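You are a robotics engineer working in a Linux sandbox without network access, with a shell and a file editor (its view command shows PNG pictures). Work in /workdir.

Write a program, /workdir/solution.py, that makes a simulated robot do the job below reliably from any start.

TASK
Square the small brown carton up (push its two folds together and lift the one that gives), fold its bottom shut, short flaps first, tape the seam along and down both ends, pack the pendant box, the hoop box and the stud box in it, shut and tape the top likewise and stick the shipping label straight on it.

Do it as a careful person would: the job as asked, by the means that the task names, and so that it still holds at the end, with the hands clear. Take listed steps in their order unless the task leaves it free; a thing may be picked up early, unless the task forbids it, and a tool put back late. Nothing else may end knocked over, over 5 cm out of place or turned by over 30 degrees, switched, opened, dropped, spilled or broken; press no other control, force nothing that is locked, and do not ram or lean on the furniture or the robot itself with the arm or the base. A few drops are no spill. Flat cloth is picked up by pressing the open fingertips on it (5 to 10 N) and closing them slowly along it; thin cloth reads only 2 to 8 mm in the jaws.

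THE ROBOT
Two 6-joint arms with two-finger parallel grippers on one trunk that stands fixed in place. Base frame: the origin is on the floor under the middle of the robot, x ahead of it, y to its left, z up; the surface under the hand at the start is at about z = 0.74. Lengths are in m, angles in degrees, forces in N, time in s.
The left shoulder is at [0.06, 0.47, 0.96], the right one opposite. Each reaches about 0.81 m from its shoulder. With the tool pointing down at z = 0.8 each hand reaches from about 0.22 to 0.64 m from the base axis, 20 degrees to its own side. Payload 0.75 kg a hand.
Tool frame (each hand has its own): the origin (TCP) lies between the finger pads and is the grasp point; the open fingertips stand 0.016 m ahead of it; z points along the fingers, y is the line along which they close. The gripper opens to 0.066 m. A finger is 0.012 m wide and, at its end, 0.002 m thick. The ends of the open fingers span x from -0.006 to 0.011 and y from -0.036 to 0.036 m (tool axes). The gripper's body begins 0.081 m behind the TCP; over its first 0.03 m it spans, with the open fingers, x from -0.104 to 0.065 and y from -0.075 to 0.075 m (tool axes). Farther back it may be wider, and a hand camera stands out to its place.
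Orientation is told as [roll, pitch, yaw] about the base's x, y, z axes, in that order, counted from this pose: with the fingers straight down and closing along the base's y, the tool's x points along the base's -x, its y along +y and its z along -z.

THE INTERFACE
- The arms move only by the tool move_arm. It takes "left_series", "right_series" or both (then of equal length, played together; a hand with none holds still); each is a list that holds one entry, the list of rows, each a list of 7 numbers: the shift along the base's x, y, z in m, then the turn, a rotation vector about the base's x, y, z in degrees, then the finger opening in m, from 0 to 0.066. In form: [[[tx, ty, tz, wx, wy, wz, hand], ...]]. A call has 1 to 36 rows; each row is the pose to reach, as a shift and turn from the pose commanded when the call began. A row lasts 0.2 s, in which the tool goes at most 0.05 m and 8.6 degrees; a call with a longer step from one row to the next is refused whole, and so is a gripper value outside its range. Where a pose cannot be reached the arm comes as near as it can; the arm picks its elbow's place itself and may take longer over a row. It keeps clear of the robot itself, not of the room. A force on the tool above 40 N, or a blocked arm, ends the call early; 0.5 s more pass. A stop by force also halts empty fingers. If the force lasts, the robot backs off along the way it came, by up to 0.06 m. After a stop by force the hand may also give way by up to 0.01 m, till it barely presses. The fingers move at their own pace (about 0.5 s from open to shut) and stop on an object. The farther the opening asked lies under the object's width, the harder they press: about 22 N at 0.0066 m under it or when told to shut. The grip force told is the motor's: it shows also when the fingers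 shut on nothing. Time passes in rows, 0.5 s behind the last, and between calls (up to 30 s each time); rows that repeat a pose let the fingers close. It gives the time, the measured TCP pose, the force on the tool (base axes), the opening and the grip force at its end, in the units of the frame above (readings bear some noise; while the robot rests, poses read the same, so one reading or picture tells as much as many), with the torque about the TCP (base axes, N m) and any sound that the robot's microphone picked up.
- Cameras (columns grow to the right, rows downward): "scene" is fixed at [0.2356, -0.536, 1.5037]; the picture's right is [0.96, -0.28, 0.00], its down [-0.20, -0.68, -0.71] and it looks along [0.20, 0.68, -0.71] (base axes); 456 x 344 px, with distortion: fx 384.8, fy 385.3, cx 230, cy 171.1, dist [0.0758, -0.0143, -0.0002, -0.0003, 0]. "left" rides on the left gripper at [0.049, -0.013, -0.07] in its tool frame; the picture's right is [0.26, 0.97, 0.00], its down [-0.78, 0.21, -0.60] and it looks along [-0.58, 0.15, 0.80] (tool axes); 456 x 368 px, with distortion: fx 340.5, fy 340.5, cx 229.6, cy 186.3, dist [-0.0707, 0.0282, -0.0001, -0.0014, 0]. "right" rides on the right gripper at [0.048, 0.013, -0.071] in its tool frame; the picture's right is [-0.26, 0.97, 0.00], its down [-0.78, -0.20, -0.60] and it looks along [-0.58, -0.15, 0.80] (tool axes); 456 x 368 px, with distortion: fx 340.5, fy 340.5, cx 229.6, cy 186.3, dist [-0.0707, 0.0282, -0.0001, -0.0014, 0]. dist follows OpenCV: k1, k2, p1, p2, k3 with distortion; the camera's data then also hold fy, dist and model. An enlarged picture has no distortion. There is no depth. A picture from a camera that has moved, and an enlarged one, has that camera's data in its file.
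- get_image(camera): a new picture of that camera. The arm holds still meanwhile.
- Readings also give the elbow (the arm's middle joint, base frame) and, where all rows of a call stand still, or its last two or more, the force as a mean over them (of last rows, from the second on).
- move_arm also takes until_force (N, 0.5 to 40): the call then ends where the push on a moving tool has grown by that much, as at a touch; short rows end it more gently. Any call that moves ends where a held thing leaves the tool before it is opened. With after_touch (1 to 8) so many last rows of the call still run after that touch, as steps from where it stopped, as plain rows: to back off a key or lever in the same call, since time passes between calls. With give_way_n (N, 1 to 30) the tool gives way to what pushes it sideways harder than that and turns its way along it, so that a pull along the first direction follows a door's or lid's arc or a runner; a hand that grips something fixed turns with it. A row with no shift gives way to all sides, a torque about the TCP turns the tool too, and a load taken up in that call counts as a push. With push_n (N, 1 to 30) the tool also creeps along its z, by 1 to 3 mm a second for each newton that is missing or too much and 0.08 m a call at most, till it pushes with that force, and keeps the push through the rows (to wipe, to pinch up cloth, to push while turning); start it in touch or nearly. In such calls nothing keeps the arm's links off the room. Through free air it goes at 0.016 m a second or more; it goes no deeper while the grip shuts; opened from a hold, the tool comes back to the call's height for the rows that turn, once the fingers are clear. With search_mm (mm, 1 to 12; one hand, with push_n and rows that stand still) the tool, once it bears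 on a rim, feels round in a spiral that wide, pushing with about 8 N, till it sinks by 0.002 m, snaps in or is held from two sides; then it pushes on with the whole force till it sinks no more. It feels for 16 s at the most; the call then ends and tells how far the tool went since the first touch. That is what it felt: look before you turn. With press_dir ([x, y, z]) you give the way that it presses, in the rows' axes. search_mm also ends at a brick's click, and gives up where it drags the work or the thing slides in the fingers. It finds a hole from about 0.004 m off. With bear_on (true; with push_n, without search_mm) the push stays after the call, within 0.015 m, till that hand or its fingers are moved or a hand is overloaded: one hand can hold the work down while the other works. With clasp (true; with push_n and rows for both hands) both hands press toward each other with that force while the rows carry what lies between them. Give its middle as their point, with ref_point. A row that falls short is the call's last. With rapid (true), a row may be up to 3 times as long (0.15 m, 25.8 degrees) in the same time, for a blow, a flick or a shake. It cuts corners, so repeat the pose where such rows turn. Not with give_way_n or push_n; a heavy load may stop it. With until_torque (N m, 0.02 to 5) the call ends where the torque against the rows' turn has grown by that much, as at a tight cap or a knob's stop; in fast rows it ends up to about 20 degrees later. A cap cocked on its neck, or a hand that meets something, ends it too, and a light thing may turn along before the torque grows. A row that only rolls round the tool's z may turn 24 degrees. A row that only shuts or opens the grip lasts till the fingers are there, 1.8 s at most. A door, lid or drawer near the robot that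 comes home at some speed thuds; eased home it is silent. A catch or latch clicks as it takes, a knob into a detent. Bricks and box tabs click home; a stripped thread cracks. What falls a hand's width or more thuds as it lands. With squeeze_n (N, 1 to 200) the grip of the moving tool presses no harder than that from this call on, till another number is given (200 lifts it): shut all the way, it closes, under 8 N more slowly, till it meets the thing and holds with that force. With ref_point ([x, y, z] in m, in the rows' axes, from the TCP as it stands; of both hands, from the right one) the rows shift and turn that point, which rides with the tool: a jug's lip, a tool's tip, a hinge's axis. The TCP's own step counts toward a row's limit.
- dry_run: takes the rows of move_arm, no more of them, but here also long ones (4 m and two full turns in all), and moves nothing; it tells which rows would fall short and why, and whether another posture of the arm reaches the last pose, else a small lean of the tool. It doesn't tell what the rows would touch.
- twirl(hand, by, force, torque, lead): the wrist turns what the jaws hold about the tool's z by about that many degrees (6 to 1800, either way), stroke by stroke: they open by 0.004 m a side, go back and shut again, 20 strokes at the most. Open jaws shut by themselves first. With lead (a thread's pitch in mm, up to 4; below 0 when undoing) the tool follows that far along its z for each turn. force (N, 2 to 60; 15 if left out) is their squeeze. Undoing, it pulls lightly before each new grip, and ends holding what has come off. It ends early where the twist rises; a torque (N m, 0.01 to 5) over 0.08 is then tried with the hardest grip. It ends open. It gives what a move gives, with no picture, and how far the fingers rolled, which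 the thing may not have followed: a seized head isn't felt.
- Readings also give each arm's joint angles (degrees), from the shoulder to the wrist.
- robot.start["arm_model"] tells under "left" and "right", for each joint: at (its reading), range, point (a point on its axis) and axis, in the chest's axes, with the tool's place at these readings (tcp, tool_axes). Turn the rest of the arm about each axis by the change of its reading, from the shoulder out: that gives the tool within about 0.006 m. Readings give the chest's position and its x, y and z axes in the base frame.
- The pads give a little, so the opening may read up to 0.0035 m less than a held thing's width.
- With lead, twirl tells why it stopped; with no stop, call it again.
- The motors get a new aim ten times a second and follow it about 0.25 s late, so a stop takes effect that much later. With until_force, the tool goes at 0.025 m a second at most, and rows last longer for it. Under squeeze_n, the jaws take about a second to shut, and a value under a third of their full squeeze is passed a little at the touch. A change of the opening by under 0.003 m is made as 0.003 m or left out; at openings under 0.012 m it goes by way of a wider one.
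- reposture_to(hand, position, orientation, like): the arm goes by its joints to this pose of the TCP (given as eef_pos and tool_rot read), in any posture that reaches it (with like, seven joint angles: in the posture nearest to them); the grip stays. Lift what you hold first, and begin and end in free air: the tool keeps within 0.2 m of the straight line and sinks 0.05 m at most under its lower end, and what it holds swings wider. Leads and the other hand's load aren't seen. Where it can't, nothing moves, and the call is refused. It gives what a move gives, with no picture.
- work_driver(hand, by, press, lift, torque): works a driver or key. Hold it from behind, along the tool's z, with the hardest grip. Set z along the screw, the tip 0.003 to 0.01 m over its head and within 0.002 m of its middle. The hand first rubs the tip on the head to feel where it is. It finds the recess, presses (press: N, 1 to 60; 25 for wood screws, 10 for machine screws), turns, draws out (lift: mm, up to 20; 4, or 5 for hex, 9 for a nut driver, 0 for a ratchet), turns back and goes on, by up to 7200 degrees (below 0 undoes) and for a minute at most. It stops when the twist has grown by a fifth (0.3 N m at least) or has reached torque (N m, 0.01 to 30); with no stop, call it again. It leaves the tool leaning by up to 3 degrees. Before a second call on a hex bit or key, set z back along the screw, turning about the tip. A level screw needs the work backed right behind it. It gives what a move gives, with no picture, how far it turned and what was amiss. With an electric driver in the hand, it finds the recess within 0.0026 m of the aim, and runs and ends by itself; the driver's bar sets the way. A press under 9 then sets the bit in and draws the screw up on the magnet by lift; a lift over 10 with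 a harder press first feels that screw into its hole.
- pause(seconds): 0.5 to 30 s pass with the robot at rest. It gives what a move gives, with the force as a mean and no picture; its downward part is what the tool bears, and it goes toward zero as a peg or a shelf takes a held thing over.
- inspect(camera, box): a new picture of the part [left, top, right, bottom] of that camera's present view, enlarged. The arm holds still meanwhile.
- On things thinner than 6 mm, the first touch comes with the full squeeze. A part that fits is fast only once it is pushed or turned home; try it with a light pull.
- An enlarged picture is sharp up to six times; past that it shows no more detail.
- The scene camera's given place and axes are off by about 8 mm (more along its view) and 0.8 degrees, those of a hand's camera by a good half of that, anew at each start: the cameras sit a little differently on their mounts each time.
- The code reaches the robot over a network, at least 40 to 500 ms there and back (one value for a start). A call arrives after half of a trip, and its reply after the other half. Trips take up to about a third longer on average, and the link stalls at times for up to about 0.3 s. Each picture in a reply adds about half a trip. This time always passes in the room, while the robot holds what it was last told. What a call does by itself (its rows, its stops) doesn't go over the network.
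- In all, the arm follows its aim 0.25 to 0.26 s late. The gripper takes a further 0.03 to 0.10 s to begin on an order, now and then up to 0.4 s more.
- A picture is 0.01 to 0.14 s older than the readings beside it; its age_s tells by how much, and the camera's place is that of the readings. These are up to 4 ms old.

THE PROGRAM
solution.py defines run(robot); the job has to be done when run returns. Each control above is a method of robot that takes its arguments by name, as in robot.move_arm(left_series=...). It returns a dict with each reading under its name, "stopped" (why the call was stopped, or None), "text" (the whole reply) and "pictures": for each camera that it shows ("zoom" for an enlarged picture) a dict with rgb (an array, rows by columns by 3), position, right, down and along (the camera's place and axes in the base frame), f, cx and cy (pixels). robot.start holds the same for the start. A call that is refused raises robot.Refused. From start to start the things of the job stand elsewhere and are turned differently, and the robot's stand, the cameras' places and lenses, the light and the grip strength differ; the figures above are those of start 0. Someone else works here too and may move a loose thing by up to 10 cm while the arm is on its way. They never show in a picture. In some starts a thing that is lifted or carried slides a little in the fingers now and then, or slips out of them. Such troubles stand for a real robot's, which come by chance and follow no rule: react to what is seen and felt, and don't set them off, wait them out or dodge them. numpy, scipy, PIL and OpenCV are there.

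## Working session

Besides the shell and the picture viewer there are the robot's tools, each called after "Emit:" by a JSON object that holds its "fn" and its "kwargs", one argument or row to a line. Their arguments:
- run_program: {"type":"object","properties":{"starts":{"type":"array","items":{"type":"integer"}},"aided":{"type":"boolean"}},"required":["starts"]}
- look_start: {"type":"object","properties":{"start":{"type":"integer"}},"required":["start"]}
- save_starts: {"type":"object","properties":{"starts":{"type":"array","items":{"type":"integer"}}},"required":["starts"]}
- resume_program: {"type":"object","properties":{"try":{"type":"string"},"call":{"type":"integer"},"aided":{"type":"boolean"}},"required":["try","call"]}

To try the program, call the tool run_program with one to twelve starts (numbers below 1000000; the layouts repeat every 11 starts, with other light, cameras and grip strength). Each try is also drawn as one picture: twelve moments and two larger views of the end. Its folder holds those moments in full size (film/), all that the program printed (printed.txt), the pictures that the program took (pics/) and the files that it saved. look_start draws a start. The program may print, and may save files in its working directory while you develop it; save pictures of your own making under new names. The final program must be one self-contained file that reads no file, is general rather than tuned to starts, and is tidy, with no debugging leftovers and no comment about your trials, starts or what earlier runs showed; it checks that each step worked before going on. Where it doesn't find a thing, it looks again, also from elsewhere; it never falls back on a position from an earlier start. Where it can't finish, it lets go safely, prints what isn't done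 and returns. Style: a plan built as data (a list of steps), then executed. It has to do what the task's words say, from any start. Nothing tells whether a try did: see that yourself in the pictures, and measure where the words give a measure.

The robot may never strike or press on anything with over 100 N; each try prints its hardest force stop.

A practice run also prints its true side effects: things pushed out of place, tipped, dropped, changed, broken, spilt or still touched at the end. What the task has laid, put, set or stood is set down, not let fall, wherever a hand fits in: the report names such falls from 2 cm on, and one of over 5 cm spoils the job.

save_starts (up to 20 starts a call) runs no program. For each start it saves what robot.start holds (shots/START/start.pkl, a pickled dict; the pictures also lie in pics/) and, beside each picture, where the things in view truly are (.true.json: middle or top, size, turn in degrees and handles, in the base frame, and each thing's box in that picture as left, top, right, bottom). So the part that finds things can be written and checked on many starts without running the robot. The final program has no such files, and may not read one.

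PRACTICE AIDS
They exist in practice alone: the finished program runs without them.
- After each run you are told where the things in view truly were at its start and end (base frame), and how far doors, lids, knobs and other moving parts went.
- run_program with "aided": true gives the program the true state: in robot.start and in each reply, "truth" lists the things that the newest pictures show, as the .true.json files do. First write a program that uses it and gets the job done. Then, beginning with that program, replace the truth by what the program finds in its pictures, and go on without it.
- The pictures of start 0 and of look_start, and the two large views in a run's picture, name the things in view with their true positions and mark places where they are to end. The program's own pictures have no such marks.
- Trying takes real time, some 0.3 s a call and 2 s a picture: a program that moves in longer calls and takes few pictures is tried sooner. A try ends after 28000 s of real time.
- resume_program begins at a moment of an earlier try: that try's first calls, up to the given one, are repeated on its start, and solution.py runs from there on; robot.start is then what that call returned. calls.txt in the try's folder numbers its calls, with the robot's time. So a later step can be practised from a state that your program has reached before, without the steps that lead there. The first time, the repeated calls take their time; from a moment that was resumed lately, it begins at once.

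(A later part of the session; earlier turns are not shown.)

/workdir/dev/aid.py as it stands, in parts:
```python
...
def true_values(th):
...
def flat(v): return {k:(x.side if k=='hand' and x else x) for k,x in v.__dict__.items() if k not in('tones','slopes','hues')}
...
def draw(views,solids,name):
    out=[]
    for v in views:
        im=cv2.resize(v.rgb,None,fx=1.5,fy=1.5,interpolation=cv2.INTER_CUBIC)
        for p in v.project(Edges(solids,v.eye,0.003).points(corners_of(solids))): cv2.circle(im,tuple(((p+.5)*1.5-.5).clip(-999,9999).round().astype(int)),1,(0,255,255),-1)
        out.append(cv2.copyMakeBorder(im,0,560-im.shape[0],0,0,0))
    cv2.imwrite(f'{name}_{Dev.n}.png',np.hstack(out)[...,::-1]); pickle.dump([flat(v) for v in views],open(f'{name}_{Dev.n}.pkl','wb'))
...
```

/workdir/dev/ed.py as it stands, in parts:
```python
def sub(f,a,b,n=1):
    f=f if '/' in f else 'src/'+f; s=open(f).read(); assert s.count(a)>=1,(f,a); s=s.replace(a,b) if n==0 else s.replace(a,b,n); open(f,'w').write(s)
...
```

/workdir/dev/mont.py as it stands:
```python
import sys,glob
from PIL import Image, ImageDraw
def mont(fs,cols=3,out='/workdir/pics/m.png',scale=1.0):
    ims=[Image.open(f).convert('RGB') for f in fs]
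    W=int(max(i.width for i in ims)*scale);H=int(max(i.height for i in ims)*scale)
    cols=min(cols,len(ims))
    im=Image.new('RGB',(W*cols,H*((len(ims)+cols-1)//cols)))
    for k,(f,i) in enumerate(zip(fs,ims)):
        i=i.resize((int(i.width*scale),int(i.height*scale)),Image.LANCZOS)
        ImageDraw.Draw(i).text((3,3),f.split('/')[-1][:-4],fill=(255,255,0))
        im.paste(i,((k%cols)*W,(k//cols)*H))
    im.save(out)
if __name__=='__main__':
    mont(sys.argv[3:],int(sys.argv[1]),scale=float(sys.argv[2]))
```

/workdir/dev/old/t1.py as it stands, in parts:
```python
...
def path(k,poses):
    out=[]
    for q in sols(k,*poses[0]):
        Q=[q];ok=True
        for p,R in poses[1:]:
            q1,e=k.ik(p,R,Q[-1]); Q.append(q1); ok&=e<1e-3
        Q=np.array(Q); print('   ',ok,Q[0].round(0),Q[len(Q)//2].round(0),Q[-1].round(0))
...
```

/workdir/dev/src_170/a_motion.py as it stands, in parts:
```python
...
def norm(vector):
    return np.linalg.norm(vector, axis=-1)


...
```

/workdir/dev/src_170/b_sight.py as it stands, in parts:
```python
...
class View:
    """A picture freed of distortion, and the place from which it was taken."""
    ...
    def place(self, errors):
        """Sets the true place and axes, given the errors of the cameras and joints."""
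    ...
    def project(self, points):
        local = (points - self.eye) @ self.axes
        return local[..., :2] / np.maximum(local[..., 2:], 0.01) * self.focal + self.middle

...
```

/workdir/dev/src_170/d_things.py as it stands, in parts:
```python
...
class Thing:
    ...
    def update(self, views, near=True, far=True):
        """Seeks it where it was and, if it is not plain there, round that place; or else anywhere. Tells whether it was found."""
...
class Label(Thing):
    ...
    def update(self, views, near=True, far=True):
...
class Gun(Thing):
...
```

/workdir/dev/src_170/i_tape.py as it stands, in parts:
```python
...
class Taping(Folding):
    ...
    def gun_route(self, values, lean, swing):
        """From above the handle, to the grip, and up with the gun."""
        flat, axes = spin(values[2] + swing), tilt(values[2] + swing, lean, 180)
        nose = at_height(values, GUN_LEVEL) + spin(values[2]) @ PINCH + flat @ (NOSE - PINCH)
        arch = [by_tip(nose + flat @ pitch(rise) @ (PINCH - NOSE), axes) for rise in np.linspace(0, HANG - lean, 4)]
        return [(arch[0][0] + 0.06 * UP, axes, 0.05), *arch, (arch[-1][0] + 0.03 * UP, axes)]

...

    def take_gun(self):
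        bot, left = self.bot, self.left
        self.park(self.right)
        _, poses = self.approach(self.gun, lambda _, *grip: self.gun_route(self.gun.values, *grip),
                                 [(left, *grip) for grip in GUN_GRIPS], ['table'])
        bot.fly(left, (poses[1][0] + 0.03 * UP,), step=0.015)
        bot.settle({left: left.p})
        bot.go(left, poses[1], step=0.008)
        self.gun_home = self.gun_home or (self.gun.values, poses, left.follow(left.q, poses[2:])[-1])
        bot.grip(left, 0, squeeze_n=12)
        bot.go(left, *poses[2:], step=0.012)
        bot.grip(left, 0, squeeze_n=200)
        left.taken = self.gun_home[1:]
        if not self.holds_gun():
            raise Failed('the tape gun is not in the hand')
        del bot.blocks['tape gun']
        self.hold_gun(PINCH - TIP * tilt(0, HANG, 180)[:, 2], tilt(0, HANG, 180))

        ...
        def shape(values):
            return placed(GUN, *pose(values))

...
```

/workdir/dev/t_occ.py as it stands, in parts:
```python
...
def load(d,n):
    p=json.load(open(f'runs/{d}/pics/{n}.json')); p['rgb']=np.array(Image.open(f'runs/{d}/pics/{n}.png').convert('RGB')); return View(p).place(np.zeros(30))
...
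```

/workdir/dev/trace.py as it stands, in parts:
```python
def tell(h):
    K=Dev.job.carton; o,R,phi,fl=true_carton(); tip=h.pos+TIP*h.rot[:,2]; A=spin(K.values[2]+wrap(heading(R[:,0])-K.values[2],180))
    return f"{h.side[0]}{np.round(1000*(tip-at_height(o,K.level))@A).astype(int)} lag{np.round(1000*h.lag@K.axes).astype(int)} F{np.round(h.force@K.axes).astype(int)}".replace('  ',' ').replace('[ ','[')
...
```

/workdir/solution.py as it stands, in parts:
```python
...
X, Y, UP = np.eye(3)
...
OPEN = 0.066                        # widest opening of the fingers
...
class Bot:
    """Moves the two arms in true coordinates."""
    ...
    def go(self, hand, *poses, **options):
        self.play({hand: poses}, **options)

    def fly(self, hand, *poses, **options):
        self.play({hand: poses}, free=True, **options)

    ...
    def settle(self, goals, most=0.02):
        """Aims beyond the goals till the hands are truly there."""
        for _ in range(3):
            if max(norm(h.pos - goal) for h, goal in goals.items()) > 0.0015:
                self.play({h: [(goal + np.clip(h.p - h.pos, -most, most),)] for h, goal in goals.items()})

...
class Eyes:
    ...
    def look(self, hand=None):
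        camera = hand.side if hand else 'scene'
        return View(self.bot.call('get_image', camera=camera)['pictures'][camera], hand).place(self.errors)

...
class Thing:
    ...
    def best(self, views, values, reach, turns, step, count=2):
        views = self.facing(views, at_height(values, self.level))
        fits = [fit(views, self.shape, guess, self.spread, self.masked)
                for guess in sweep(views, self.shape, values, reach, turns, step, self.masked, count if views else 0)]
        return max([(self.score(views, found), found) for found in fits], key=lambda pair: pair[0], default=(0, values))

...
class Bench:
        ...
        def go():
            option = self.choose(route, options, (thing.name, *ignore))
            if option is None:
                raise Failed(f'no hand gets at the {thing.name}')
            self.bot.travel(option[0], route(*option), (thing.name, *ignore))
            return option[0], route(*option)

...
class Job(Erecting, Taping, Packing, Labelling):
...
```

```bash
cd /workdir && cat > /tmp/e.py <<'EOF'
exec(open('dev/ed.py').read())
sub('src/i_tape.py',"return [(arch[0][0] + 0.06 * UP, axes, 0.05), *arch","return [(arch[0][0] + 0.06 * UP, axes, OPEN), *arch")
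sub('src/i_tape.py',"""        bot.fly(left, (poses[1][0] + 0.03 * UP,), step=0.015)
        bot.settle({left: left.p})
        bot.go(left, poses[1], step=0.008)
""","""        bot.fly(left, (poses[1][0] + 0.04 * UP,), step=0.015)
        shift = self.handle_shift()
        poses = [(place + shift, *rest) for place, *rest in poses]
        bot.fly(left, (poses[1][0] + 0.034 * UP,))
        bot.settle({left: left.p})
        bot.go(left, poses[1], step=0.008)
""")
sub('src/i_tape.py',"""    def take_gun(self):
""","""    def handle_shift(self):
        \"\"\"How far the hand's camera, from just above it, sees the handle from where it was thought to be.\"\"\"
        gun, view = self.gun, self.eyes.look(self.left)
        quality, seen = gun.best([view], gun.values, 0.02, [0], 0.002)
        return np.zeros(3)

    def take_gun(self):
""")
EOF
python3 /tmp/e.py
cat > dev/x.py <<'EOF'
UNTIL=99
STEPS=[(0,'survey'),(1,'take_gun'),(1,'lay_gun'),(2,'restore_gun'),(3,'take_gun'),(3,'lay_gun'),(4,'restore_gun')]
Dev.verbose=('take_gun',)
def hs(s):
    v=s.eyes.look(s.left); draw([v],s.gun.shape(s.gun.values),'hs'); pickle.dump(dict(view=flat(v),values=s.gun.values,true=true_values(s.gun),pos=s.left.pos,rot=s.left.rot),open(f'hsd_{Dev.n}.pkl','wb')); print('  q',s.left.q.round(),'off',s.left.offset.round(1),'sag',s.left.sag.round(1)); return np.zeros(3)
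Job.handle_shift=hs
_g=Bot.grip
def g(s,h,o,**k):
    if k.get('squeeze_n')==12:
        J=Dev.job; v=J.eyes.look(h); draw([v],J.gun.shape(J.gun.values),'low'); print('  low',h)
    return _g(s,h,o,**k)
Bot.grip=g
EOF
cat dev/build.sh; dev/build.sh dev; cat solution.py | head
```

```text
#!/bin/bash
# build.sh: the real solution.py; build.sh dev: the harness
cd /workdir
if [ "$1" = dev ]; then cp dev/harness.py solution.py; else cat src/0_head.txt src/[a-y]_*.py > solution.py; cp solution.py dev/built_$(date +%H%M).py; wc -l solution.py; fi
import sys; sys.path.insert(0,'/workdir/dev')
exec(open('/workdir/dev/aid.py').read())
exec(open('/workdir/dev/x.py').read())
```

Emit:
{"fn": "run_program", "kwargs": {
  "starts": [1088,1086,1087,1089,1090,1091],
  "aided": true
}}

```text
start 1088: the program ran to its end; ended at 264 s after 189 calls; force stops 0; side effects: none; picture: runs/173_start1088/film.png
truly, at the start (base frame, m): pendant box middle [0.347, 0.066, 0.757], turned 19.0 degrees; small brown carton inside top [0.286, 0.181, 0.819], turned 8.0 degrees; hoop box middle [0.242, -0.111, 0.757], turned -96.0 degrees; stud box middle [0.395, -0.042, 0.757], turned -25.0 degrees; shipping label middle [0.57, -0.018, 0.815], turned -106.0 degrees; small brown carton back top flap middle [0.416, 0.324, 0.751], turned to 0.0 degrees (shut 90.0, open 0.0); small brown carton back wall middle [0.428, 0.241, 0.751], turned to 178.0 degrees (shut 90.0, open 0.0); leaflet middle [0.687, 0.31, 0.873], turned -95.0 degrees; red tape gun middle [0.354, 0.504, 0.769], turned 10.0 degrees; small brown carton back bottom flap middle [0.44, 0.158, 0.751], turned to 0.0 degrees (shut 90.0, open 0.0); small brown carton front top flap middle [0.268, 0.303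, 0.742], turned to -0.0 degrees (shut 90.0, open 0.0); small brown carton left top flap middle [0.244, 0.295, 0.748], turned to 0.0 degrees (shut 90.0, open 0.0); small brown carton left wall middle [0.255, 0.216, 0.748], turned to 2.0 degrees (shut 90.0, open 0.0); small brown carton left bottom flap middle [0.266, 0.137, 0.748], turned to 0.0 degrees (shut 90.0, open 0.0); small brown carton front bottom flap middle [0.292, 0.137, 0.742], turned to -0.0 degrees (shut 90.0, open 0.0); label feeder middle [0.607, -0.029, 0.777], turned -106.0 degrees
truly, at the end (base frame, m): pendant box middle [0.347, 0.066, 0.757], turned 19.0 degrees; small brown carton inside top [0.286, 0.181, 0.819], turned 8.0 degrees; hoop box middle [0.242, -0.111, 0.757], turned -96.0 degrees; stud box middle [0.395, -0.042, 0.757], turned -25.0 degrees; shipping label middle [0.57, -0.018, 0.815], turned -106.0 degrees; red tape gun middle [0.349, 0.505, 0.769], turned 17.0 degrees; small brown carton left top flap middle [0.244, 0.295, 0.748], turned to 0.0 degrees (shut 90.0, open 0.0); small brown carton front top flap middle [0.268, 0.303, 0.742], turned to -0.0 degrees (shut 90.0, open 0.0); small brown carton back top flap middle [0.416, 0.324, 0.751], turned to 0.0 degrees (shut 90.0, open 0.0); small brown carton left wall middle [0.255, 0.216, 0.748], turned to 2.0 degrees (shut 90.0, open 0.0); small brown carton back wall middle [0.428, 0.241, 0.751], turned to 178.0 degrees (shut 90.0, open 0.0); hook bar middle [0.447, -0.52, 0.748], turned -90.0 degrees; small brown carton left bottom flap middle [0.266, 0.137, 0.748], turned to 0.0 degrees (shut 90.0, open 0.0); small brown carton front bottom flap middle [0.292, 0.137, 0.742], turned to -0.0 degrees (shut 90.0, open 0.0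); small brown carton back bottom flap middle [0.44, 0.158, 0.751], turned to 0.0 degrees (shut 90.0, open 0.0)
truly, parts that move: small brown carton back top flap turns from 90 (shut) to 0 (open) degrees: 0 at the start, 0 to 0 on the way, 0 at the end; small brown carton back wall turns from 90 (shut) to 0 (open) degrees: 178 at the start, 178 to 178 on the way, 178 at the end; small brown carton back bottom flap turns from 90 (shut) to 0 (open) degrees: 0 at the start, 0 to 0 on the way, 0 at the end; small brown carton front top flap turns from 90 (shut) to 0 (open) degrees: -0 at the start, -0 to -0 on the way, -0 at the end; small brown carton left top flap turns from 90 (shut) to 0 (open) degrees: 0 at the start, 0 to 0 on the way, 0 at the end; small brown carton left wall turns from 90 (shut) to 0 (open) degrees: 2 at the start, 2 to 2 on the way, 2 at the end; small brown carton left bottom flap turns from 90 (shut) to 0 (open) degrees: 0 at the start, 0 to 0 on the way, 0 at the end; small brown carton front bottom flap turns from 90 (shut) to 0 (open) degrees: -0 at the start, -0 to -0 on the way, -0 at the end
RETRY 134 ('take_gun',) Failed('stopped in row 7 (left hand): the held thing left the tool; the commanded pose is now the measured one') i:56 a:318 a:297
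END t 264

start 1086: the program ran to its end; ended at 246 s after 175 calls; force stops 0; side effects: none; picture: runs/173_start1086/film.png
truly, at the start (base frame, m): pendant box middle [0.268, 0.061, 0.757], turned 78.0 degrees; small brown carton inside top [0.355, 0.357, 0.818], turned -97.0 degrees; hoop box middle [0.376, -0.038, 0.757], turned 11.0 degrees; stud box middle [0.581, 0.184, 0.757], turned -147.0 degrees; shipping label middle [0.581, 0.043, 0.815], turned -86.0 degrees; small brown carton left wall middle [0.397, 0.377, 0.748], turned to 2.0 degrees (shut 90.0, open 0.0); small brown carton left bottom flap middle [0.318, 0.386, 0.748], turned to 0.0 degrees (shut 90.0, open 0.0); small brown carton left top flap middle [0.477, 0.368, 0.748], turned to 0.0 degrees (shut 90.0, open 0.0); small brown carton front bottom flap middle [0.311, 0.362, 0.742], turned to 0.0 degrees (shut 90.0, open 0.0); small brown carton front top flap middle [0.478, 0.342, 0.742], turned to 0.0 degrees (shut 90.0, open 0.0); red tape gun middle [0.404, 0.654, 0.769], turned 10.0 degrees; small brown carton back wall middle [0.377, 0.203, 0.751], turned to 178.0 degrees (shut 90.0, open 0.0); small brown carton back bottom flap middle [0.294, 0.213, 0.751], turned to 0.0 degrees (shut 90.0, open 0.0); small brown carton back top flap middle [0.46, 0.193, 0.751], turned to 0.0 degrees (shut 90.0, open 0.0); small brown carton right wall middle [0.374, 0.178, 0.744], turned to 2.0 degrees (shut 90.0, open 0.0); black fan pendant middle [0.505, -0.165, 0.77], turned -90.0 degrees
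truly, at the end (base frame, m): small brown carton middle [0.394, 0.352, 0.742], turned -97.0 degrees; pendant box middle [0.268, 0.061, 0.757], turned 78.0 degrees; small brown carton inside top [0.355, 0.357, 0.818], turned -97.0 degrees; hoop box middle [0.376, -0.038, 0.757], turned 11.0 degrees; stud box middle [0.581, 0.184, 0.757], turned -147.0 degrees; shipping label middle [0.581, 0.043, 0.815], turned -86.0 degrees; small brown carton left bottom flap middle [0.318, 0.386, 0.748], turned to 0.0 degrees (shut 90.0, open 0.0); small brown carton front bottom flap middle [0.311, 0.362, 0.742], turned to 0.0 degrees (shut 90.0, open 0.0); small brown carton left wall middle [0.397, 0.377, 0.748], turned to 2.0 degrees (shut 90.0, open 0.0); red tape gun middle [0.401, 0.654, 0.769], turned 11.0 degrees; small brown carton left top flap middle [0.477, 0.368, 0.748], turned to 0.0 degrees (shut 90.0, open 0.0); small brown carton back bottom flap middle [0.294, 0.213, 0.751], turned to 0.0 degrees (shut 90.0, open 0.0); small brown carton front top flap middle [0.478, 0.342, 0.742], turned to 0.0 degrees (shut 90.0, open 0.0); small brown carton back wall middle [0.377, 0.203, 0.751], turned to 178.0 degrees (shut 90.0, open 0.0); small brown carton right wall middle [0.374, 0.178, 0.744], turned to 2.0 degrees (shut 90.0, open 0.0); small brown carton back top flap middle [0.46, 0.193, 0.751], turned to 0.0 degrees (shut 90.0, open 0.0)
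truly, parts that move: small brown carton left wall turns from 90 (shut) to 0 (open) degrees: 2 at the start, 2 to 2 on the way, 2 at the end; small brown carton left bottom flap turns from 90 (shut) to 0 (open) degrees: 0 at the start, 0 to 0 on the way, 0 at the end; small brown carton left top flap turns from 90 (shut) to 0 (open) degrees: 0 at the start, 0 to 0 on the way, 0 at the end; small brown carton front bottom flap turns from 90 (shut) to 0 (open) degrees: 0 at the start, 0 to 0 on the way, 0 at the end; small brown carton front top flap turns from 90 (shut) to 0 (open) degrees: 0 at the start, 0 to 0 on the way, 0 at the end; small brown carton back wall turns from 90 (shut) to 0 (open) degrees: 178 at the start, 178 to 178 on the way, 178 at the end; small brown carton back bottom flap turns from 90 (shut) to 0 (open) degrees: 0 at the start, 0 to 0 on the way, 0 at the end; small brown carton back top flap turns from 90 (shut) to 0 (open) degrees: 0 at the start, 0 to 0 on the way, 0 at the end
END t 246

start 1087: the program ran to its end; ended at 245 s after 173 calls; force stops 0; side effects: none; picture: runs/173_start1087/film.png
truly, at the start (base frame, m): pendant box middle [0.392, 0.043, 0.757], turned -158.0 degrees; small brown carton inside top [0.349, 0.346, 0.819], turned -92.0 degrees; hoop box middle [0.362, -0.093, 0.757], turned 152.0 degrees; stud box middle [0.539, -0.011, 0.757], turned 48.0 degrees; shipping label middle [0.658, 0.084, 0.815], turned -90.0 degrees; small brown carton left wall middle [0.389, 0.37, 0.748], turned to 2.0 degrees (shut 90.0, open 0.0); small brown carton left top flap middle [0.469, 0.368, 0.748], turned to 0.0 degrees (shut 90.0, open 0.0); small brown carton front top flap middle [0.473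, 0.342, 0.742], turned to -0.0 degrees (shut 90.0, open 0.0); small brown carton left bottom flap middle [0.31, 0.372, 0.748], turned to 0.0 degrees (shut 90.0, open 0.0); small brown carton front bottom flap middle [0.305, 0.347, 0.742], turned to -0.0 degrees (shut 90.0, open 0.0); small brown carton right wall middle [0.384, 0.169, 0.744], turned to 2.0 degrees (shut 90.0, open 0.0); red tape gun middle [0.454, 0.604, 0.769], turned 10.0 degrees; small brown carton back wall middle [0.385, 0.195, 0.751], turned to 178.0 degrees (shut 90.0, open 0.0); small brown carton back bottom flap middle [0.301, 0.197, 0.751], turned to 0.0 degrees (shut 90.0, open 0.0); small brown carton back top flap middle [0.469, 0.193, 0.751], turned to 0.0 degrees (shut 90.0, open 0.0); black fan pendant middle [0.555, -0.215, 0.77], turned -90.0 degrees
truly, at the end (base frame, m): small brown carton middle [0.389, 0.345, 0.742], turned -92.0 degrees; pendant box middle [0.392, 0.043, 0.757], turned -158.0 degrees; small brown carton inside top [0.349, 0.346, 0.819], turned -92.0 degrees; hoop box middle [0.362, -0.093, 0.757], turned 152.0 degrees; stud box middle [0.539, -0.011, 0.757], turned 48.0 degrees; shipping label middle [0.658, 0.084, 0.815], turned -90.0 degrees; small brown carton left bottom flap middle [0.31, 0.372, 0.748], turned to 0.0 degrees (shut 90.0, open 0.0); small brown carton front bottom flap middle [0.305, 0.347, 0.742], turned to -0.0 degrees (shut 90.0, open 0.0); small brown carton left wall middle [0.389, 0.37, 0.748], turned to 2.0 degrees (shut 90.0, open 0.0); small brown carton left top flap middle [0.469, 0.368, 0.748], turned to 0.0 degrees (shut 90.0, open 0.0); red tape gun middle [0.463, 0.598, 0.769], turned 3.0 degrees; small brown carton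 front top flap middle [0.473, 0.342, 0.742], turned to -0.0 degrees (shut 90.0, open 0.0); small brown carton back bottom flap middle [0.301, 0.197, 0.751], turned to 0.0 degrees (shut 90.0, open 0.0); small brown carton back wall middle [0.385, 0.195, 0.751], turned to 178.0 degrees (shut 90.0, open 0.0); small brown carton back top flap middle [0.469, 0.193, 0.751], turned to 0.0 degrees (shut 90.0, open 0.0)
truly, parts that move: small brown carton left wall turns from 90 (shut) to 0 (open) degrees: 2 at the start, 2 to 2 on the way, 2 at the end; small brown carton left top flap turns from 90 (shut) to 0 (open) degrees: 0 at the start, 0 to 0 on the way, 0 at the end; small brown carton front top flap turns from 90 (shut) to 0 (open) degrees: -0 at the start, -0 to -0 on the way, -0 at the end; small brown carton left bottom flap turns from 90 (shut) to 0 (open) degrees: 0 at the start, 0 to 0 on the way, 0 at the end; small brown carton front bottom flap turns from 90 (shut) to 0 (open) degrees: -0 at the start, -0 to -0 on the way, -0 at the end; small brown carton right wall turns from 90 (shut) to 0 (open) degrees: 2 at the start, 2 to 2 on the way, 2 at the end; small brown carton back wall turns from 90 (shut) to 0 (open) degrees: 178 at the start, 178 to 178 on the way, 178 at the end; small brown carton back bottom flap turns from 90 (shut) to 0 (open) degrees: 0 at the start, 0 to 0 on the way, 0 at the end
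END t 245

start 1089: the program ran to its end; ended at 263 s after 156 calls; force stops 0; side effects: none; picture: runs/173_start1089/film.png
truly, at the start (base frame, m): pendant box middle [0.341, -0.163, 0.757], turned 95.0 degrees; small brown carton inside top [0.482, 0.287, 0.818], turned -123.0 degrees; hoop box middle [0.337, -0.034, 0.757], turned -151.0 degrees; stud box middle [0.439, -0.15, 0.757], turned 72.0 degrees; shipping label middle [0.536, -0.062, 0.815], turned -85.0 degrees; small brown carton back bottom flap middle [0.364, 0.185, 0.751], turned to 0.0 degrees (shut 90.0, open 0.0); small brown carton back wall middle [0.434, 0.14, 0.751], turned to 178.0 degrees (shut 90.0, open 0.0); small brown carton right bottom flap middle [0.354, 0.162, 0.744], turned to -0.0 degrees (shut 90.0, open 0.0); small brown carton right wall middle [0.421, 0.119, 0.744], turned to 2.0 degrees (shut 90.0, open 0.0); small brown carton front bottom flap middle [0.445, 0.311, 0.742], turned to 0.0 degrees (shut 90.0, open 0.0); small brown carton left bottom flap middle [0.462, 0.33, 0.748], turned to 0.0 degrees (shut 90.0, open 0.0); small brown carton back top flap middle [0.505, 0.095, 0.751], turned to 0.0 degrees (shut 90.0, open 0.0); small brown carton left wall middle [0.529, 0.287, 0.748], turned to 2.0 degrees (shut 90.0, open 0.0); small brown carton right top flap middle [0.488, 0.076, 0.744], turned to -0.0 degrees (shut 90.0, open 0.0); small brown carton front top flap middle [0.586, 0.221, 0.742], turned to 0.0 degrees (shut 90.0, open 0.0); small brown carton left top flap middle [0.596, 0.244, 0.748], turned to 0.0 degrees (shut 90.0, open 0.0)
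truly, at the end (base frame, m): small brown carton middle [0.515, 0.266, 0.742], turned -123.0 degrees; pendant box middle [0.341, -0.163, 0.757], turned 95.0 degrees; small brown carton inside top [0.482, 0.287, 0.818], turned -123.0 degrees; hoop box middle [0.337, -0.034, 0.757], turned -151.0 degrees; stud box middle [0.439, -0.15, 0.757], turned 72.0 degrees; shipping label middle [0.536, -0.062, 0.815], turned -85.0 degrees; red tape gun middle [0.448, 0.506, 0.769], turned 15.0 degrees; small brown carton left bottom flap middle [0.462, 0.33, 0.748], turned to 0.0 degrees (shut 90.0, open 0.0); small brown carton front bottom flap middle [0.445, 0.311, 0.742], turned to 0.0 degrees (shut 90.0, open 0.0); small brown carton back bottom flap middle [0.364, 0.185, 0.751], turned to 0.0 degrees (shut 90.0, open 0.0); small brown carton left wall middle [0.529, 0.287, 0.748], turned to 2.0 degrees (shut 90.0, open 0.0)
truly, parts that move: small brown carton back bottom flap turns from 90 (shut) to 0 (open) degrees: 0 at the start, 0 to 0 on the way, 0 at the end; small brown carton back wall turns from 90 (shut) to 0 (open) degrees: 178 at the start, 178 to 178 on the way, 178 at the end; small brown carton right bottom flap turns from 90 (shut) to 0 (open) degrees: -0 at the start, -0 to -0 on the way, -0 at the end; small brown carton right wall turns from 90 (shut) to 0 (open) degrees: 2 at the start, 2 to 2 on the way, 2 at the end; small brown carton front bottom flap turns from 90 (shut) to 0 (open) degrees: 0 at the start, 0 to 0 on the way, 0 at the end; small brown carton left bottom flap turns from 90 (shut) to 0 (open) degrees: 0 at the start, 0 to 0 on the way, 0 at the end; small brown carton back top flap turns from 90 (shut) to 0 (open) degrees: 0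 at the start, 0 to 0 on the way, 0 at the end; small brown carton left wall turns from 90 (shut) to 0 (open) degrees: 2 at the start, 2 to 2 on the way, 2 at the end
END t 262

start 1090: the program ran to its end; ended at 251 s after 178 calls; force stops 0; side effects: none; picture: runs/173_start1090/film.png
truly, at the start (base frame, m): small brown carton middle [0.415, 0.256, 0.742], turned -82.0 degrees; pendant box middle [0.272, -0.022, 0.757], turned 99.0 degrees; small brown carton inside top [0.376, 0.25, 0.818], turned -82.0 degrees; hoop box middle [0.381, -0.129, 0.757], turned -95.0 degrees; stud box middle [0.269, -0.157, 0.757], turned 151.0 degrees; shipping label middle [0.536, -0.104, 0.815], turned -77.0 degrees; small brown carton left bottom flap middle [0.332, 0.269, 0.748], turned to 0.0 degrees (shut 90.0, open 0.0); small brown carton front bottom flap middle [0.332, 0.243, 0.742], turned to 0.0 degrees (shut 90.0, open 0.0); small brown carton left wall middle [0.412, 0.28, 0.748], turned to 2.0 degrees (shut 90.0, open 0.0); small brown carton back bottom flap middle [0.354, 0.095, 0.751], turned to 0.0 degrees (shut 90.0, open 0.0); small brown carton back wall middle [0.437, 0.107, 0.751], turned to 178.0 degrees (shut 90.0, open 0.0); small brown carton left top flap middle [0.491, 0.292, 0.748], turned to 0.0 degrees (shut 90.0, open 0.0); small brown carton right bottom flap middle [0.362, 0.071, 0.744], turned to -0.0 degrees (shut 90.0, open 0.0); small brown carton front top flap middle [0.498, 0.268, 0.742], turned to 0.0 degrees (shut 90.0, open 0.0); small brown carton back top flap middle [0.52, 0.12, 0.751], turned to 0.0 degrees (shut 90.0, open 0.0); red tape gun middle [0.404, 0.504, 0.769], turned 10.0 degrees
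truly, at the end (base frame, m): small brown carton middle [0.415, 0.256, 0.742], turned -82.0 degrees; pendant box middle [0.272, -0.022, 0.757], turned 99.0 degrees; small brown carton inside top [0.376, 0.25, 0.818], turned -82.0 degrees; hoop box middle [0.381, -0.129, 0.757], turned -95.0 degrees; stud box middle [0.269, -0.157, 0.757], turned 151.0 degrees; shipping label middle [0.536, -0.104, 0.815], turned -77.0 degrees; red tape gun middle [0.405, 0.505, 0.769], turned 17.0 degrees; small brown carton left bottom flap middle [0.332, 0.269, 0.748], turned to 0.0 degrees (shut 90.0, open 0.0); small brown carton front bottom flap middle [0.332, 0.243, 0.742], turned to 0.0 degrees (shut 90.0, open 0.0); small brown carton left wall middle [0.412, 0.28, 0.748], turned to 2.0 degrees (shut 90.0, open 0.0); small brown carton left top flap middle [0.491, 0.292, 0.748], turned to 0.0 degrees (shut 90.0, open 0.0); small brown carton front top flap middle [0.498, 0.268, 0.742], turned to 0.0 degrees (shut 90.0, open 0.0); hook bar middle [0.497, -0.52, 0.748], turned -90.0 degrees
truly, parts that move: small brown carton left bottom flap turns from 90 (shut) to 0 (open) degrees: 0 at the start, 0 to 0 on the way, 0 at the end; small brown carton front bottom flap turns from 90 (shut) to 0 (open) degrees: 0 at the start, 0 to 0 on the way, 0 at the end; small brown carton left wall turns from 90 (shut) to 0 (open) degrees: 2 at the start, 2 to 2 on the way, 2 at the end; small brown carton back bottom flap turns from 90 (shut) to 0 (open) degrees: 0 at the start, 0 to 0 on the way, 0 at the end; small brown carton back wall turns from 90 (shut) to 0 (open) degrees: 178 at the start, 178 to 178 on the way, 178 at the end; small brown carton left top flap turns from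 90 (shut) to 0 (open) degrees: 0 at the start, 0 to 0 on the way, 0 at the end; small brown carton right bottom flap turns from 90 (shut) to 0 (open) degrees: -0 at the start, -0 to -0 on the way, -0 at the end; small brown carton front top flap turns from 90 (shut) to 0 (open) degrees: 0 at the start, 0 to 0 on the way, 0 at the end
END t 250

start 1091: the program ran to its end; ended at 303 s after 177 calls; force stops 0; side effects: none; picture: runs/173_start1091/film.png
truly, at the start (base frame, m): pendant box middle [0.477, -0.169, 0.757], turned 6.0 degrees; small brown carton inside top [0.413, 0.228, 0.819], turned -64.0 degrees; hoop box middle [0.354, 0.016, 0.757], turned -90.0 degrees; stud box middle [0.539, -0.058, 0.757], turned -76.0 degrees; shipping label middle [0.619, -0.081, 0.815], turned -91.0 degrees; small brown carton left wall middle [0.438, 0.268, 0.748], turned to 2.0 degrees (shut 90.0, open 0.0); small brown carton left bottom flap middle [0.366, 0.233, 0.748], turned to 0.0 degrees (shut 90.0, open 0.0); small brown carton left top flap middle [0.51, 0.303, 0.748], turned to 0.0 degrees (shut 90.0, open 0.0); small brown carton front bottom flap middle [0.373, 0.209, 0.742], turned to -0.0 degrees (shut 90.0, open 0.0); small brown carton front top flap middle [0.524, 0.282, 0.742], turned to -0.0 degrees (shut 90.0, open 0.0); small brown carton back wall middle [0.514, 0.11, 0.751], turned to 178.0 degrees (shut 90.0, open 0.0); small brown carton back bottom flap middle [0.438, 0.074, 0.751], turned to 0.0 degrees (shut 90.0, open 0.0); small brown carton back top flap middle [0.589, 0.147, 0.751], turned to 0.0 degrees (shut 90.0, open 0.0); red tape gun middle [0.504, 0.504, 0.769], turned 10.0 degrees
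truly, at the end (base frame, m): small brown carton middle [0.449, 0.245, 0.742], turned -64.0 degrees; pendant box middle [0.477, -0.169, 0.757], turned 6.0 degrees; small brown carton inside top [0.413, 0.228, 0.819], turned -64.0 degrees; hoop box middle [0.354, 0.016, 0.757], turned -90.0 degrees; stud box middle [0.539, -0.058, 0.757], turned -76.0 degrees; shipping label middle [0.619, -0.081, 0.815], turned -91.0 degrees; red tape gun middle [0.497, 0.506, 0.769], turned 16.0 degrees; small brown carton left bottom flap middle [0.366, 0.233, 0.748], turned to 0.0 degrees (shut 90.0, open 0.0); small brown carton left wall middle [0.438, 0.268, 0.748], turned to 2.0 degrees (shut 90.0, open 0.0); small brown carton front bottom flap middle [0.373, 0.209, 0.742], turned to -0.0 degrees (shut 90.0, open 0.0); small brown carton left top flap middle [0.51, 0.303, 0.748], turned to 0.0 degrees (shut 90.0, open 0.0); small brown carton front top flap middle [0.524, 0.282, 0.742], turned to -0.0 degrees (shut 90.0, open 0.0)
truly, parts that move: small brown carton left wall turns from 90 (shut) to 0 (open) degrees: 2 at the start, 2 to 2 on the way, 2 at the end; small brown carton left bottom flap turns from 90 (shut) to 0 (open) degrees: 0 at the start, 0 to 0 on the way, 0 at the end; small brown carton left top flap turns from 90 (shut) to 0 (open) degrees: 0 at the start, 0 to 0 on the way, 0 at the end; small brown carton front bottom flap turns from 90 (shut) to 0 (open) degrees: -0 at the start, -0 to -0 on the way, -0 at the end; small brown carton front top flap turns from 90 (shut) to 0 (open) degrees: -0 at the start, -0 to -0 on the way, -0 at the end; small brown carton back wall turns from 90 (shut) to 0 (open) degrees: 178 at the start, 178 to 178 on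 the way, 178 at the end; small brown carton back bottom flap turns from 90 (shut) to 0 (open) degrees: 0 at the start, 0 to 0 on the way, 0 at the end; small brown carton back top flap turns from 90 (shut) to 0 (open) degrees: 0 at the start, 0 to 0 on the way, 0 at the end
END t 303
```

```bash
cd /workdir; grep -v "^   #" runs/173_start1088/log.txt | cut -c1-200 | sed 's/| c \[.*//' ; python3 dev/mont.py 6 0.38 $(for s in 1088 1086 1087 1089 1090 1091; do ls runs/173_start$s/hs_*.png | head -2; ls runs/173_start$s/low_*.png | head -1; done)
```

```text
gauge 0.1 [-0.001  0.002  0.   ] | pend q0.79 0mm 1d | hoop q0.83 1mm -0d | stud q0.85 0mm 0d | labe q0.80 1mm 1d | tape q0.78 1mm -0d | cart q0.60 3mm 1d
edge 0.165 tip [ 0.525 -0.002] leaflet 0.59 display 0.46
== 0 ('survey',) done: call 84 t 136 rss 307
  f7 tape g s q0.43 [0.383 0.521] [12] err [0, -1, 2] 3s
 90 take_g:48 l [0.315 0.479 0.814] lag [1 0 3] F [2 1 3] w 0.0659 
  q [   1.   -1.  149.  -11.   21. -152.] off [ 0.9  0.  -0.3 -3.3  1.2  2. ] sag [-0.3  0.8  0.4  0.6 -0.  -0.9]
 93 take_g:51 l [0.314 0.479 0.806] lag [0 1 0] F [1 2 4] w 0.0659 
 94 settle(0) {l [0.314 0.479 0.806] lag [0 1 0] F [1 2 4] w 0.0659: array([0.314, 0.478, 0.806])} 
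 96 take_g:53 l [0.313 0.477 0.772] lag [-1 -1  0] F [1 1 4] w 0.0659 
  low l [0.313 0.477 0.772] lag [-1 -1  0] F [1 1 4] w 0.0659
 99 take_g:55 l [0.312 0.476 0.771] lag [-1 -2 -1] F [0 1 2] w 0.0227 
 101 take_g:56 l [0.356 0.492 0.916] lag [-4 -2 -2] F [ 1 -2 -9] w 0.0219 
 103 take_g:57 l [0.356 0.492 0.916] lag [-4 -1 -1] F [  0   1 -10] w 0.0216 
   taken, grip 32 roller [ 506  505 -121] err [ 6  2 10] [-1 -4  1] th 47 axis u,z [37 43]
== 1 ('take_gun',) done: call 106 t 159 rss 231
== 2 ('lay_gun',) done: call 114 t 173 rss 231
  f8 tape g sl q0.71 [0.387 0.528] [18] err [1, 0, 1] 1s
== 3 ('restore_gun',) done: call 117 t 175 rss 231
  f9 tape g s q0.40 [0.385 0.527] [19] err [0, -1, 2] 3s
 123 take_g:48 l [0.32  0.475 0.81 ] lag [-1 -1 -2] F [2 2 4] w 0.0656 
  q [   2.    0.  147.  -11.   22. -149.] off [ 0.9  0.  -0.3 -3.3  1.2  2. ] sag [ 0.   0.8  0.6  0.  -0.2 -0. ]
 126 take_g:51 l [0.32  0.476 0.805] lag [-1  0  0] F [1 0 4] w 0.0656 
 127 settle(0) {l [0.32  0.476 0.805] lag [-1  0  0] F [1 0 4] w 0.0656: array([0.321, 0.476, 0.806])} 
 129 take_g:53 l [0.322 0.475 0.772] lag [ 1 -1  0] F [-1  0  3] w 0.0656 
  low l [0.322 0.475 0.772] lag [ 1 -1  0] F [-1  0  3] w 0.0656
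 132 take_g:55 l [0.321 0.476 0.771] lag [ 0  0 -1] F [1 1 2] w 0.0219 
RETRY 134 ('take_gun',) Failed('stopped in row 7 (left hand): the held thing left the tool; the commanded pose is now the measured one') i:56 a:318 a:297
  c [0.352 0.233 0.746] yaw 8 phi 2 
  f10 tape g s q0.37 NOT FOUND [0.385 0.527] [19] err [-4, 2, 0] 3s
  f11 tape g sl q0.68 [0.391 0.526] [19] err [2, 1, 0] 1s
  f12 tape g s q0.56 [0.389 0.524] [21] err [-1, -1, 1] 3s
 159 take_g:48 l [0.325 0.471 0.809] lag [-1 -1 -2] F [0 1 2] w 0.0659 
  q [   3.    1.  146.  -13.   22. -145.] off [ 0.9  0.  -0.3 -3.3  1.2  2. ] sag [-0.1  0.7  0.9  0.1 -0.4 -0.3]
 162 take_g:51 l [0.324 0.472 0.805] lag [-2  0  0] F [-2  2  4] w 0.0659 
 166 settle(3) {l [0.325 0.472 0.805] lag [4 0 2] F [2 0 3] w 0.0659: array([0.326, 0.472, 0.806])} 
 168 take_g:53 l [0.333 0.47  0.774] lag [ 7 -1  2] F [-4  1  3] w 0.0659 
  low l [0.333 0.47  0.774] lag [ 7 -1  2] F [-4  1  3] w 0.0659
 171 take_g:55 l [0.335 0.471 0.773] lag [ 9 -1  2] F [-2  1  2] w 0.0219 
 173 take_g:56 l [0.373 0.489 0.918] lag [0 0 0] F [  0  -2 -10] w 0.0219 
 175 take_g:57 l [0.373 0.49  0.918] lag [0 1 0] F [ 0  0 -9] w 0.0216 
   taken, grip 32 roller [ 514  506 -113] err [15  7  5] [ 2 -4 -1] th 46 axis u,z [35 43]
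== 4 ('take_gun',) done: call 178 t 247 rss 231
== 5 ('lay_gun',) done: call 186 t 262 rss 231
  f13 tape g sl q0.73 [0.377 0.527] [19] err [1, 0, 2] 1s
== 6 ('restore_gun',) done: call 189 t 264 rss 231
END t 264
```

View /workdir/pics/m.png

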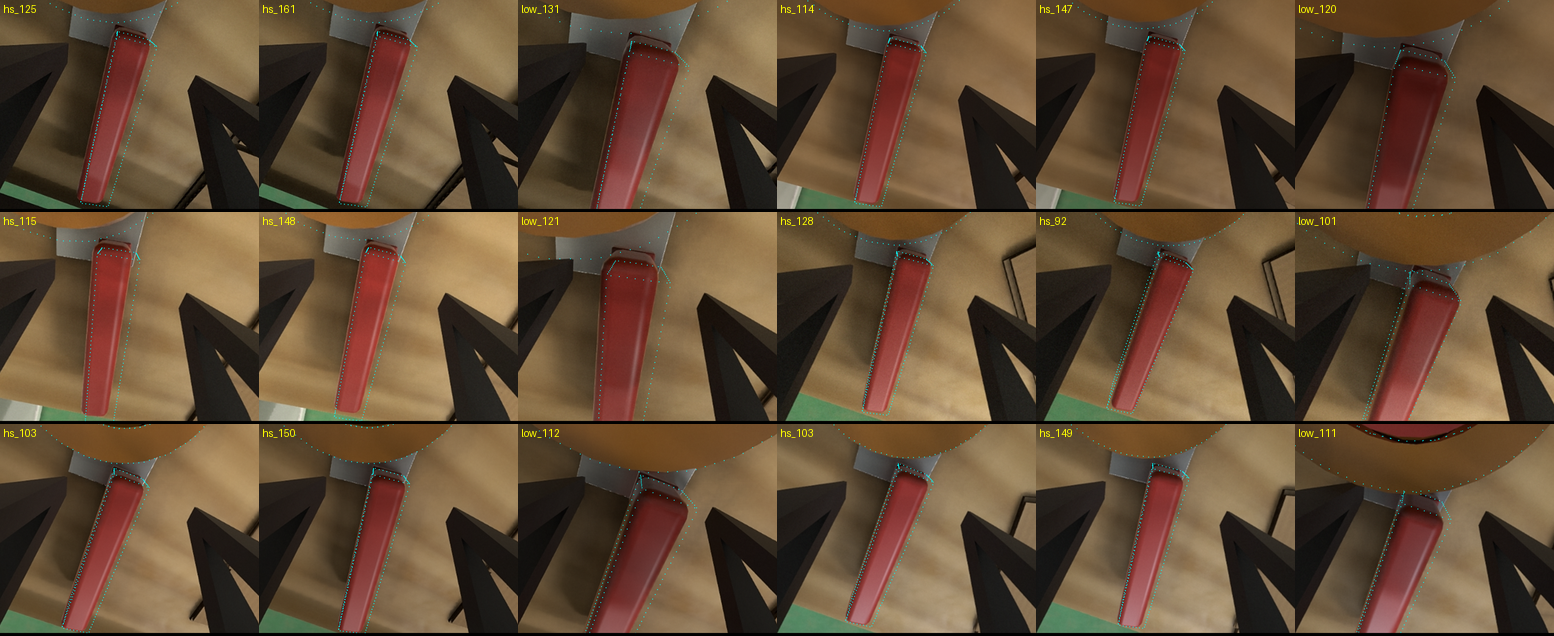

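```bash
cd /workdir && cat dev/refit.py | head -40; cat > /tmp/g.py <<'EOF'
import sys,json,pickle,glob
sys.path.insert(0,'/workdir/dev')
import numpy as np
np.set_printoptions(precision=3,suppress=True,linewidth=190)
for f in sorted(glob.glob('/workdir/src/[a-y]_*.py')): exec(compile(open(f).read(),f,'exec'))
from PIL import Image
d=pickle.load(open(glob.glob('runs/173_start1088/mark_00*')[0],'rb'))
err=d['errors']; g=Gun('g'); g.values=d['job']['gun'][2]['values']; print('survey',g.values)
for f in sorted(glob.glob('runs/170_start1088/pics/*_zoom.json')):
    n=int(f.split('/')[-1][:3])
    if not 330<n<830: continue
    p=json.load(open(f)); p['rgb']=np.array(Image.open(f[:-4]+'png').convert('RGB'))
    v=View(p).place(err)
    if norm(v.project(g.centre)-np.divide(v.size,2))>60: continue
    ok=g.update([v]); print(n,ok,'%.2f'%g.quality,g.values)
EOF
python3 /tmp/g.py
```

```text
"""refit.py cls run... : redoes all finds of a class"""
__name__='x'; exec(open('/workdir/dev/finds.py').read())
for run in sys.argv[2:]:
    for f in sorted(glob.glob(f'/workdir/runs/{run}*/find_*.pkl')):
        d=pickle.load(open(f,'rb'))
        if d['cls']!=sys.argv[1] or d['true'] is None: continue
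        spec=f.split('/')[-2]+'/'+f[-7:-4]; th,V,tv=load(spec); t=time.time(); ok=th.update(V,far=False)
        E=lambda v:np.nan_to_num(np.r_[(v-tv)[:2]*1000,wrap((v-tv)[2:])]).round().astype(int).tolist()
        print(spec,'q%.2f'%th.quality,E(th.values),'was',E(d['found'])[:3],'%.1fs'%(time.time()-t))
survey [ 0.384  0.522 10.086]
390 True 0.73 [ 0.383  0.521 11.609]
405 True 0.75 [ 0.392  0.52  11.382]
418 True 0.75 [ 0.406  0.521 11.955]
501 True 0.81 [ 0.405  0.548 22.659]
784 True 0.77 [ 0.406  0.548 22.885]
798 True 0.75 [ 0.42   0.55  23.355]
812 True 0.75 [ 0.432  0.55  23.432]
827 False 0.01 [ 0.432  0.55  23.432]
```

```bash
cd /workdir && ls runs/171_start1088 runs/171_start1088/pics | tail -22; cat runs/171_start1088/printed.txt | cut -c1-250 | head -40; sed -n '380,420p' runs/170_start1088/calls.txt | tr '\n' ';'
```

```text
runs/171_start1088:
calls.txt
film
film.png
pics
printed.txt
solution.py

runs/171_start1088/pics:
396_scene.json
396_scene.png
397_left.json
397_left.png
398_zoom.json
398_zoom.png
left_eef_pos: [0.319, 0.4969, 0.8024]
left_tool_rot: [2.6, 15.3, -156.1]
left_ft_force: [1.6, -0.8, 0.7]
left_ft_torque: [-0.13, -0.17, -0.07]
left_gripper_width: 0.0497
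left_grip_force: 0.6
left_joint angles: [-3.9, 1.0, 0.0, 150.6, -11.8, 13.3, -149.2]
left_elbow: [0.125, 0.4741, 1.2591]
left joints allow a turn about the tool's z of: [20.0, -330.0]
stopped in row 3 (left hand): the force on the tool passed its limit at 50 N (the readings are from after the stop); the commanded pose is now the measured one
[{'name': 'red tape gun', 'centre': [0.364, 0.504, 0.769], 'size': [0.307, 0.125, 0.058], 'yaw': 10.0, 'tilt': 0, 'foot_top_z': [0.74, 0.798], 'handles': [[0.274, 0.471, 0.769]]}]
380 586.9 s move_arm;381 590.1 s reposture_to;382 591.6 s reposture_to;383 593.0 s reposture_to;384 594.4 s reposture_to;385 595.8 s reposture_to;386 595.9 s get_image;387 597.1 s inspect;388 598.5 s move_arm;389 600.0 s reposture_to;390 601.6 s reposture_to;391 601.7 s get_image;392 605.5 s reposture_to;393 607.3 s reposture_to;394 608.5 s move_arm;395 608.6 s inspect;396 610.3 s move_arm;397 616.0 s reposture_to;398 617.8 s reposture_to;399 619.7 s reposture_to;400 621.6 s reposture_to;401 622.6 s move_arm;402 623.6 s move_arm;403 624.4 s move_arm;404 625.3 s move_arm;405 628.3 s move_arm;406 630.3 s move_arm;407 630.5 s inspect;408 631.0 s get_image;409 633.9 s move_arm;410 634.7 s move_arm;411 636.2 s move_arm;412 637.4 s move_arm;413 639.4 s move_arm;414 641.4 s move_arm;415 642.8 s move_arm;416 643.6 s move_arm;417 645.2 s move_arm;418 646.2 s move_arm;419 649.2 s move_arm;420 651.2 s move_arm;
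```

```bash
cd /workdir && cp dev/src_170/i_tape.py src/i_tape.py && cat > dev/x.py <<'EOF'
UNTIL=S_('take_gun')
Dev.verbose=('take_gun',); Dev.attempts=2
Dev.tell=lambda h:f'{h} q {h.q.round()} err {(h.q_read+h.offset-h.q).round(1)} sag {h.sag.round(1)}'
_st=Bot.settle
def st(s,goals,*a,**k):
    tg='take_gun' in {f.name for f in traceback.extract_stack()}
    if tg: J=Dev.job; print('  before settle',Dev.tell(s.left)); draw([J.eyes.look(s.left)],J.gun.shape(J.gun.values),'hs')
    r=_st(s,goals,*a,**k)
    if tg: print('  after settle',Dev.tell(s.left)); draw([J.eyes.look(s.left)],J.gun.shape(J.gun.values),'hs')
    return r
Bot.settle=st
_h=Bot.hop
def hp(s,h,q):
    _h(s,h,q)
    if 'take_gun' in {f.name for f in traceback.extract_stack()}: print('  hop',Dev.n,Dev.tell(h))
Bot.hop=hp
EOF
```

```text
(no output)
```

Emit:
{"fn": "run_program", "kwargs": {
  "starts": [1088],
  "aided": true
}}

```text
start 1088: the program ran to its end; ended at 578 s after 388 calls; force stops 0; side effects: tape gun is still touched; picture: runs/174_start1088/film.png
truly, at the start (base frame, m): pendant box middle [0.347, 0.066, 0.757], turned 19.0 degrees; small brown carton inside top [0.286, 0.181, 0.819], turned 8.0 degrees; hoop box middle [0.242, -0.111, 0.757], turned -96.0 degrees; stud box middle [0.395, -0.042, 0.757], turned -25.0 degrees; shipping label middle [0.57, -0.018, 0.815], turned -106.0 degrees; small brown carton back top flap middle [0.416, 0.324, 0.751], turned to 0.0 degrees (shut 90.0, open 0.0); small brown carton back wall middle [0.428, 0.241, 0.751], turned to 178.0 degrees (shut 90.0, open 0.0); leaflet middle [0.687, 0.31, 0.873], turned -95.0 degrees; red tape gun middle [0.354, 0.504, 0.769], turned 10.0 degrees; small brown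 carton back bottom flap middle [0.44, 0.158, 0.751], turned to 0.0 degrees (shut 90.0, open 0.0); small brown carton front top flap middle [0.268, 0.303, 0.742], turned to -0.0 degrees (shut 90.0, open 0.0); small brown carton left top flap middle [0.244, 0.295, 0.748], turned to 0.0 degrees (shut 90.0, open 0.0); small brown carton left wall middle [0.255, 0.216, 0.748], turned to 2.0 degrees (shut 90.0, open 0.0); small brown carton left bottom flap middle [0.266, 0.137, 0.748], turned to 0.0 degrees (shut 90.0, open 0.0); small brown carton front bottom flap middle [0.292, 0.137, 0.742], turned to -0.0 degrees (shut 90.0, open 0.0); label feeder middle [0.607, -0.029, 0.777], turned -106.0 degrees
truly, at the end (base frame, m): small brown carton middle [0.328, 0.129, 0.861], turned -100.0 degrees; hoop box middle [0.311, -0.604, 0.757], turned -90.0 degrees; shipping label middle [0.57, -0.018, 0.815], turned -106.0 degrees; red tape gun middle [0.388, 0.516, 0.889], turned 17.0 degrees; small brown carton left bottom flap middle [0.415, 0.177, 0.905], turned to 87.1 degrees (shut 90.0, open 0.0); small brown carton front bottom flap middle [0.356, 0.124, 0.933], turned to 47.4 degrees (shut 90.0, open 0.0); leaflet middle [0.687, 0.31, 0.873], turned -95.0 degrees; small brown carton front top flap middle [0.328, 0.129, 0.778], turned to 0.3 degrees (shut 90.0, open 0.0); hook bar middle [0.447, -0.52, 0.748], turned -90.0 degrees; small brown carton back bottom flap middle [0.459, 0.104, 0.939], turned to 32.9 degrees (shut 90.0, open 0.0); small brown carton back wall middle [0.479, 0.1, 0.861], turned to 90.5 degrees (shut 90.0, open 0.0); small brown carton right bottom flap middle [0.392, 0.052, 0.906], turned to 86.3 degrees (shut 90.0, open 0.0)
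truly, parts that move: small brown carton back top flap turns from 90 (shut) to 0 (open) degrees: 0 at the start, -2.2 to 2.8 on the way, 0.2 at the end; small brown carton back wall turns from 90 (shut) to 0 (open) degrees: 178 at the start, 45 to 178 on the way, 90.5 at the end; small brown carton back bottom flap turns from 90 (shut) to 0 (open) degrees: 0 at the start, -0.3 to 67.7 on the way, 32.9 at the end; small brown carton front top flap turns from 90 (shut) to 0 (open) degrees: -0 at the start, -0.6 to 5.5 on the way, 0.3 at the end; small brown carton left top flap turns from 90 (shut) to 0 (open) degrees: 0 at the start, 0 to 0 on the way, 0 at the end; small brown carton left wall turns from 90 (shut) to 0 (open) degrees: 2 at the start, 2 to 135 on the way, 89.5 at the end; small brown carton left bottom flap turns from 90 (shut) to 0 (open) degrees: 0 at the start, 0 to 96.1 on the way, 87.1 at the end; small brown carton front bottom flap turns from 90 (shut) to 0 (open) degrees: -0 at the start, -1.4 to 90.3 on the way, 47.4 at the end
END t 578
```

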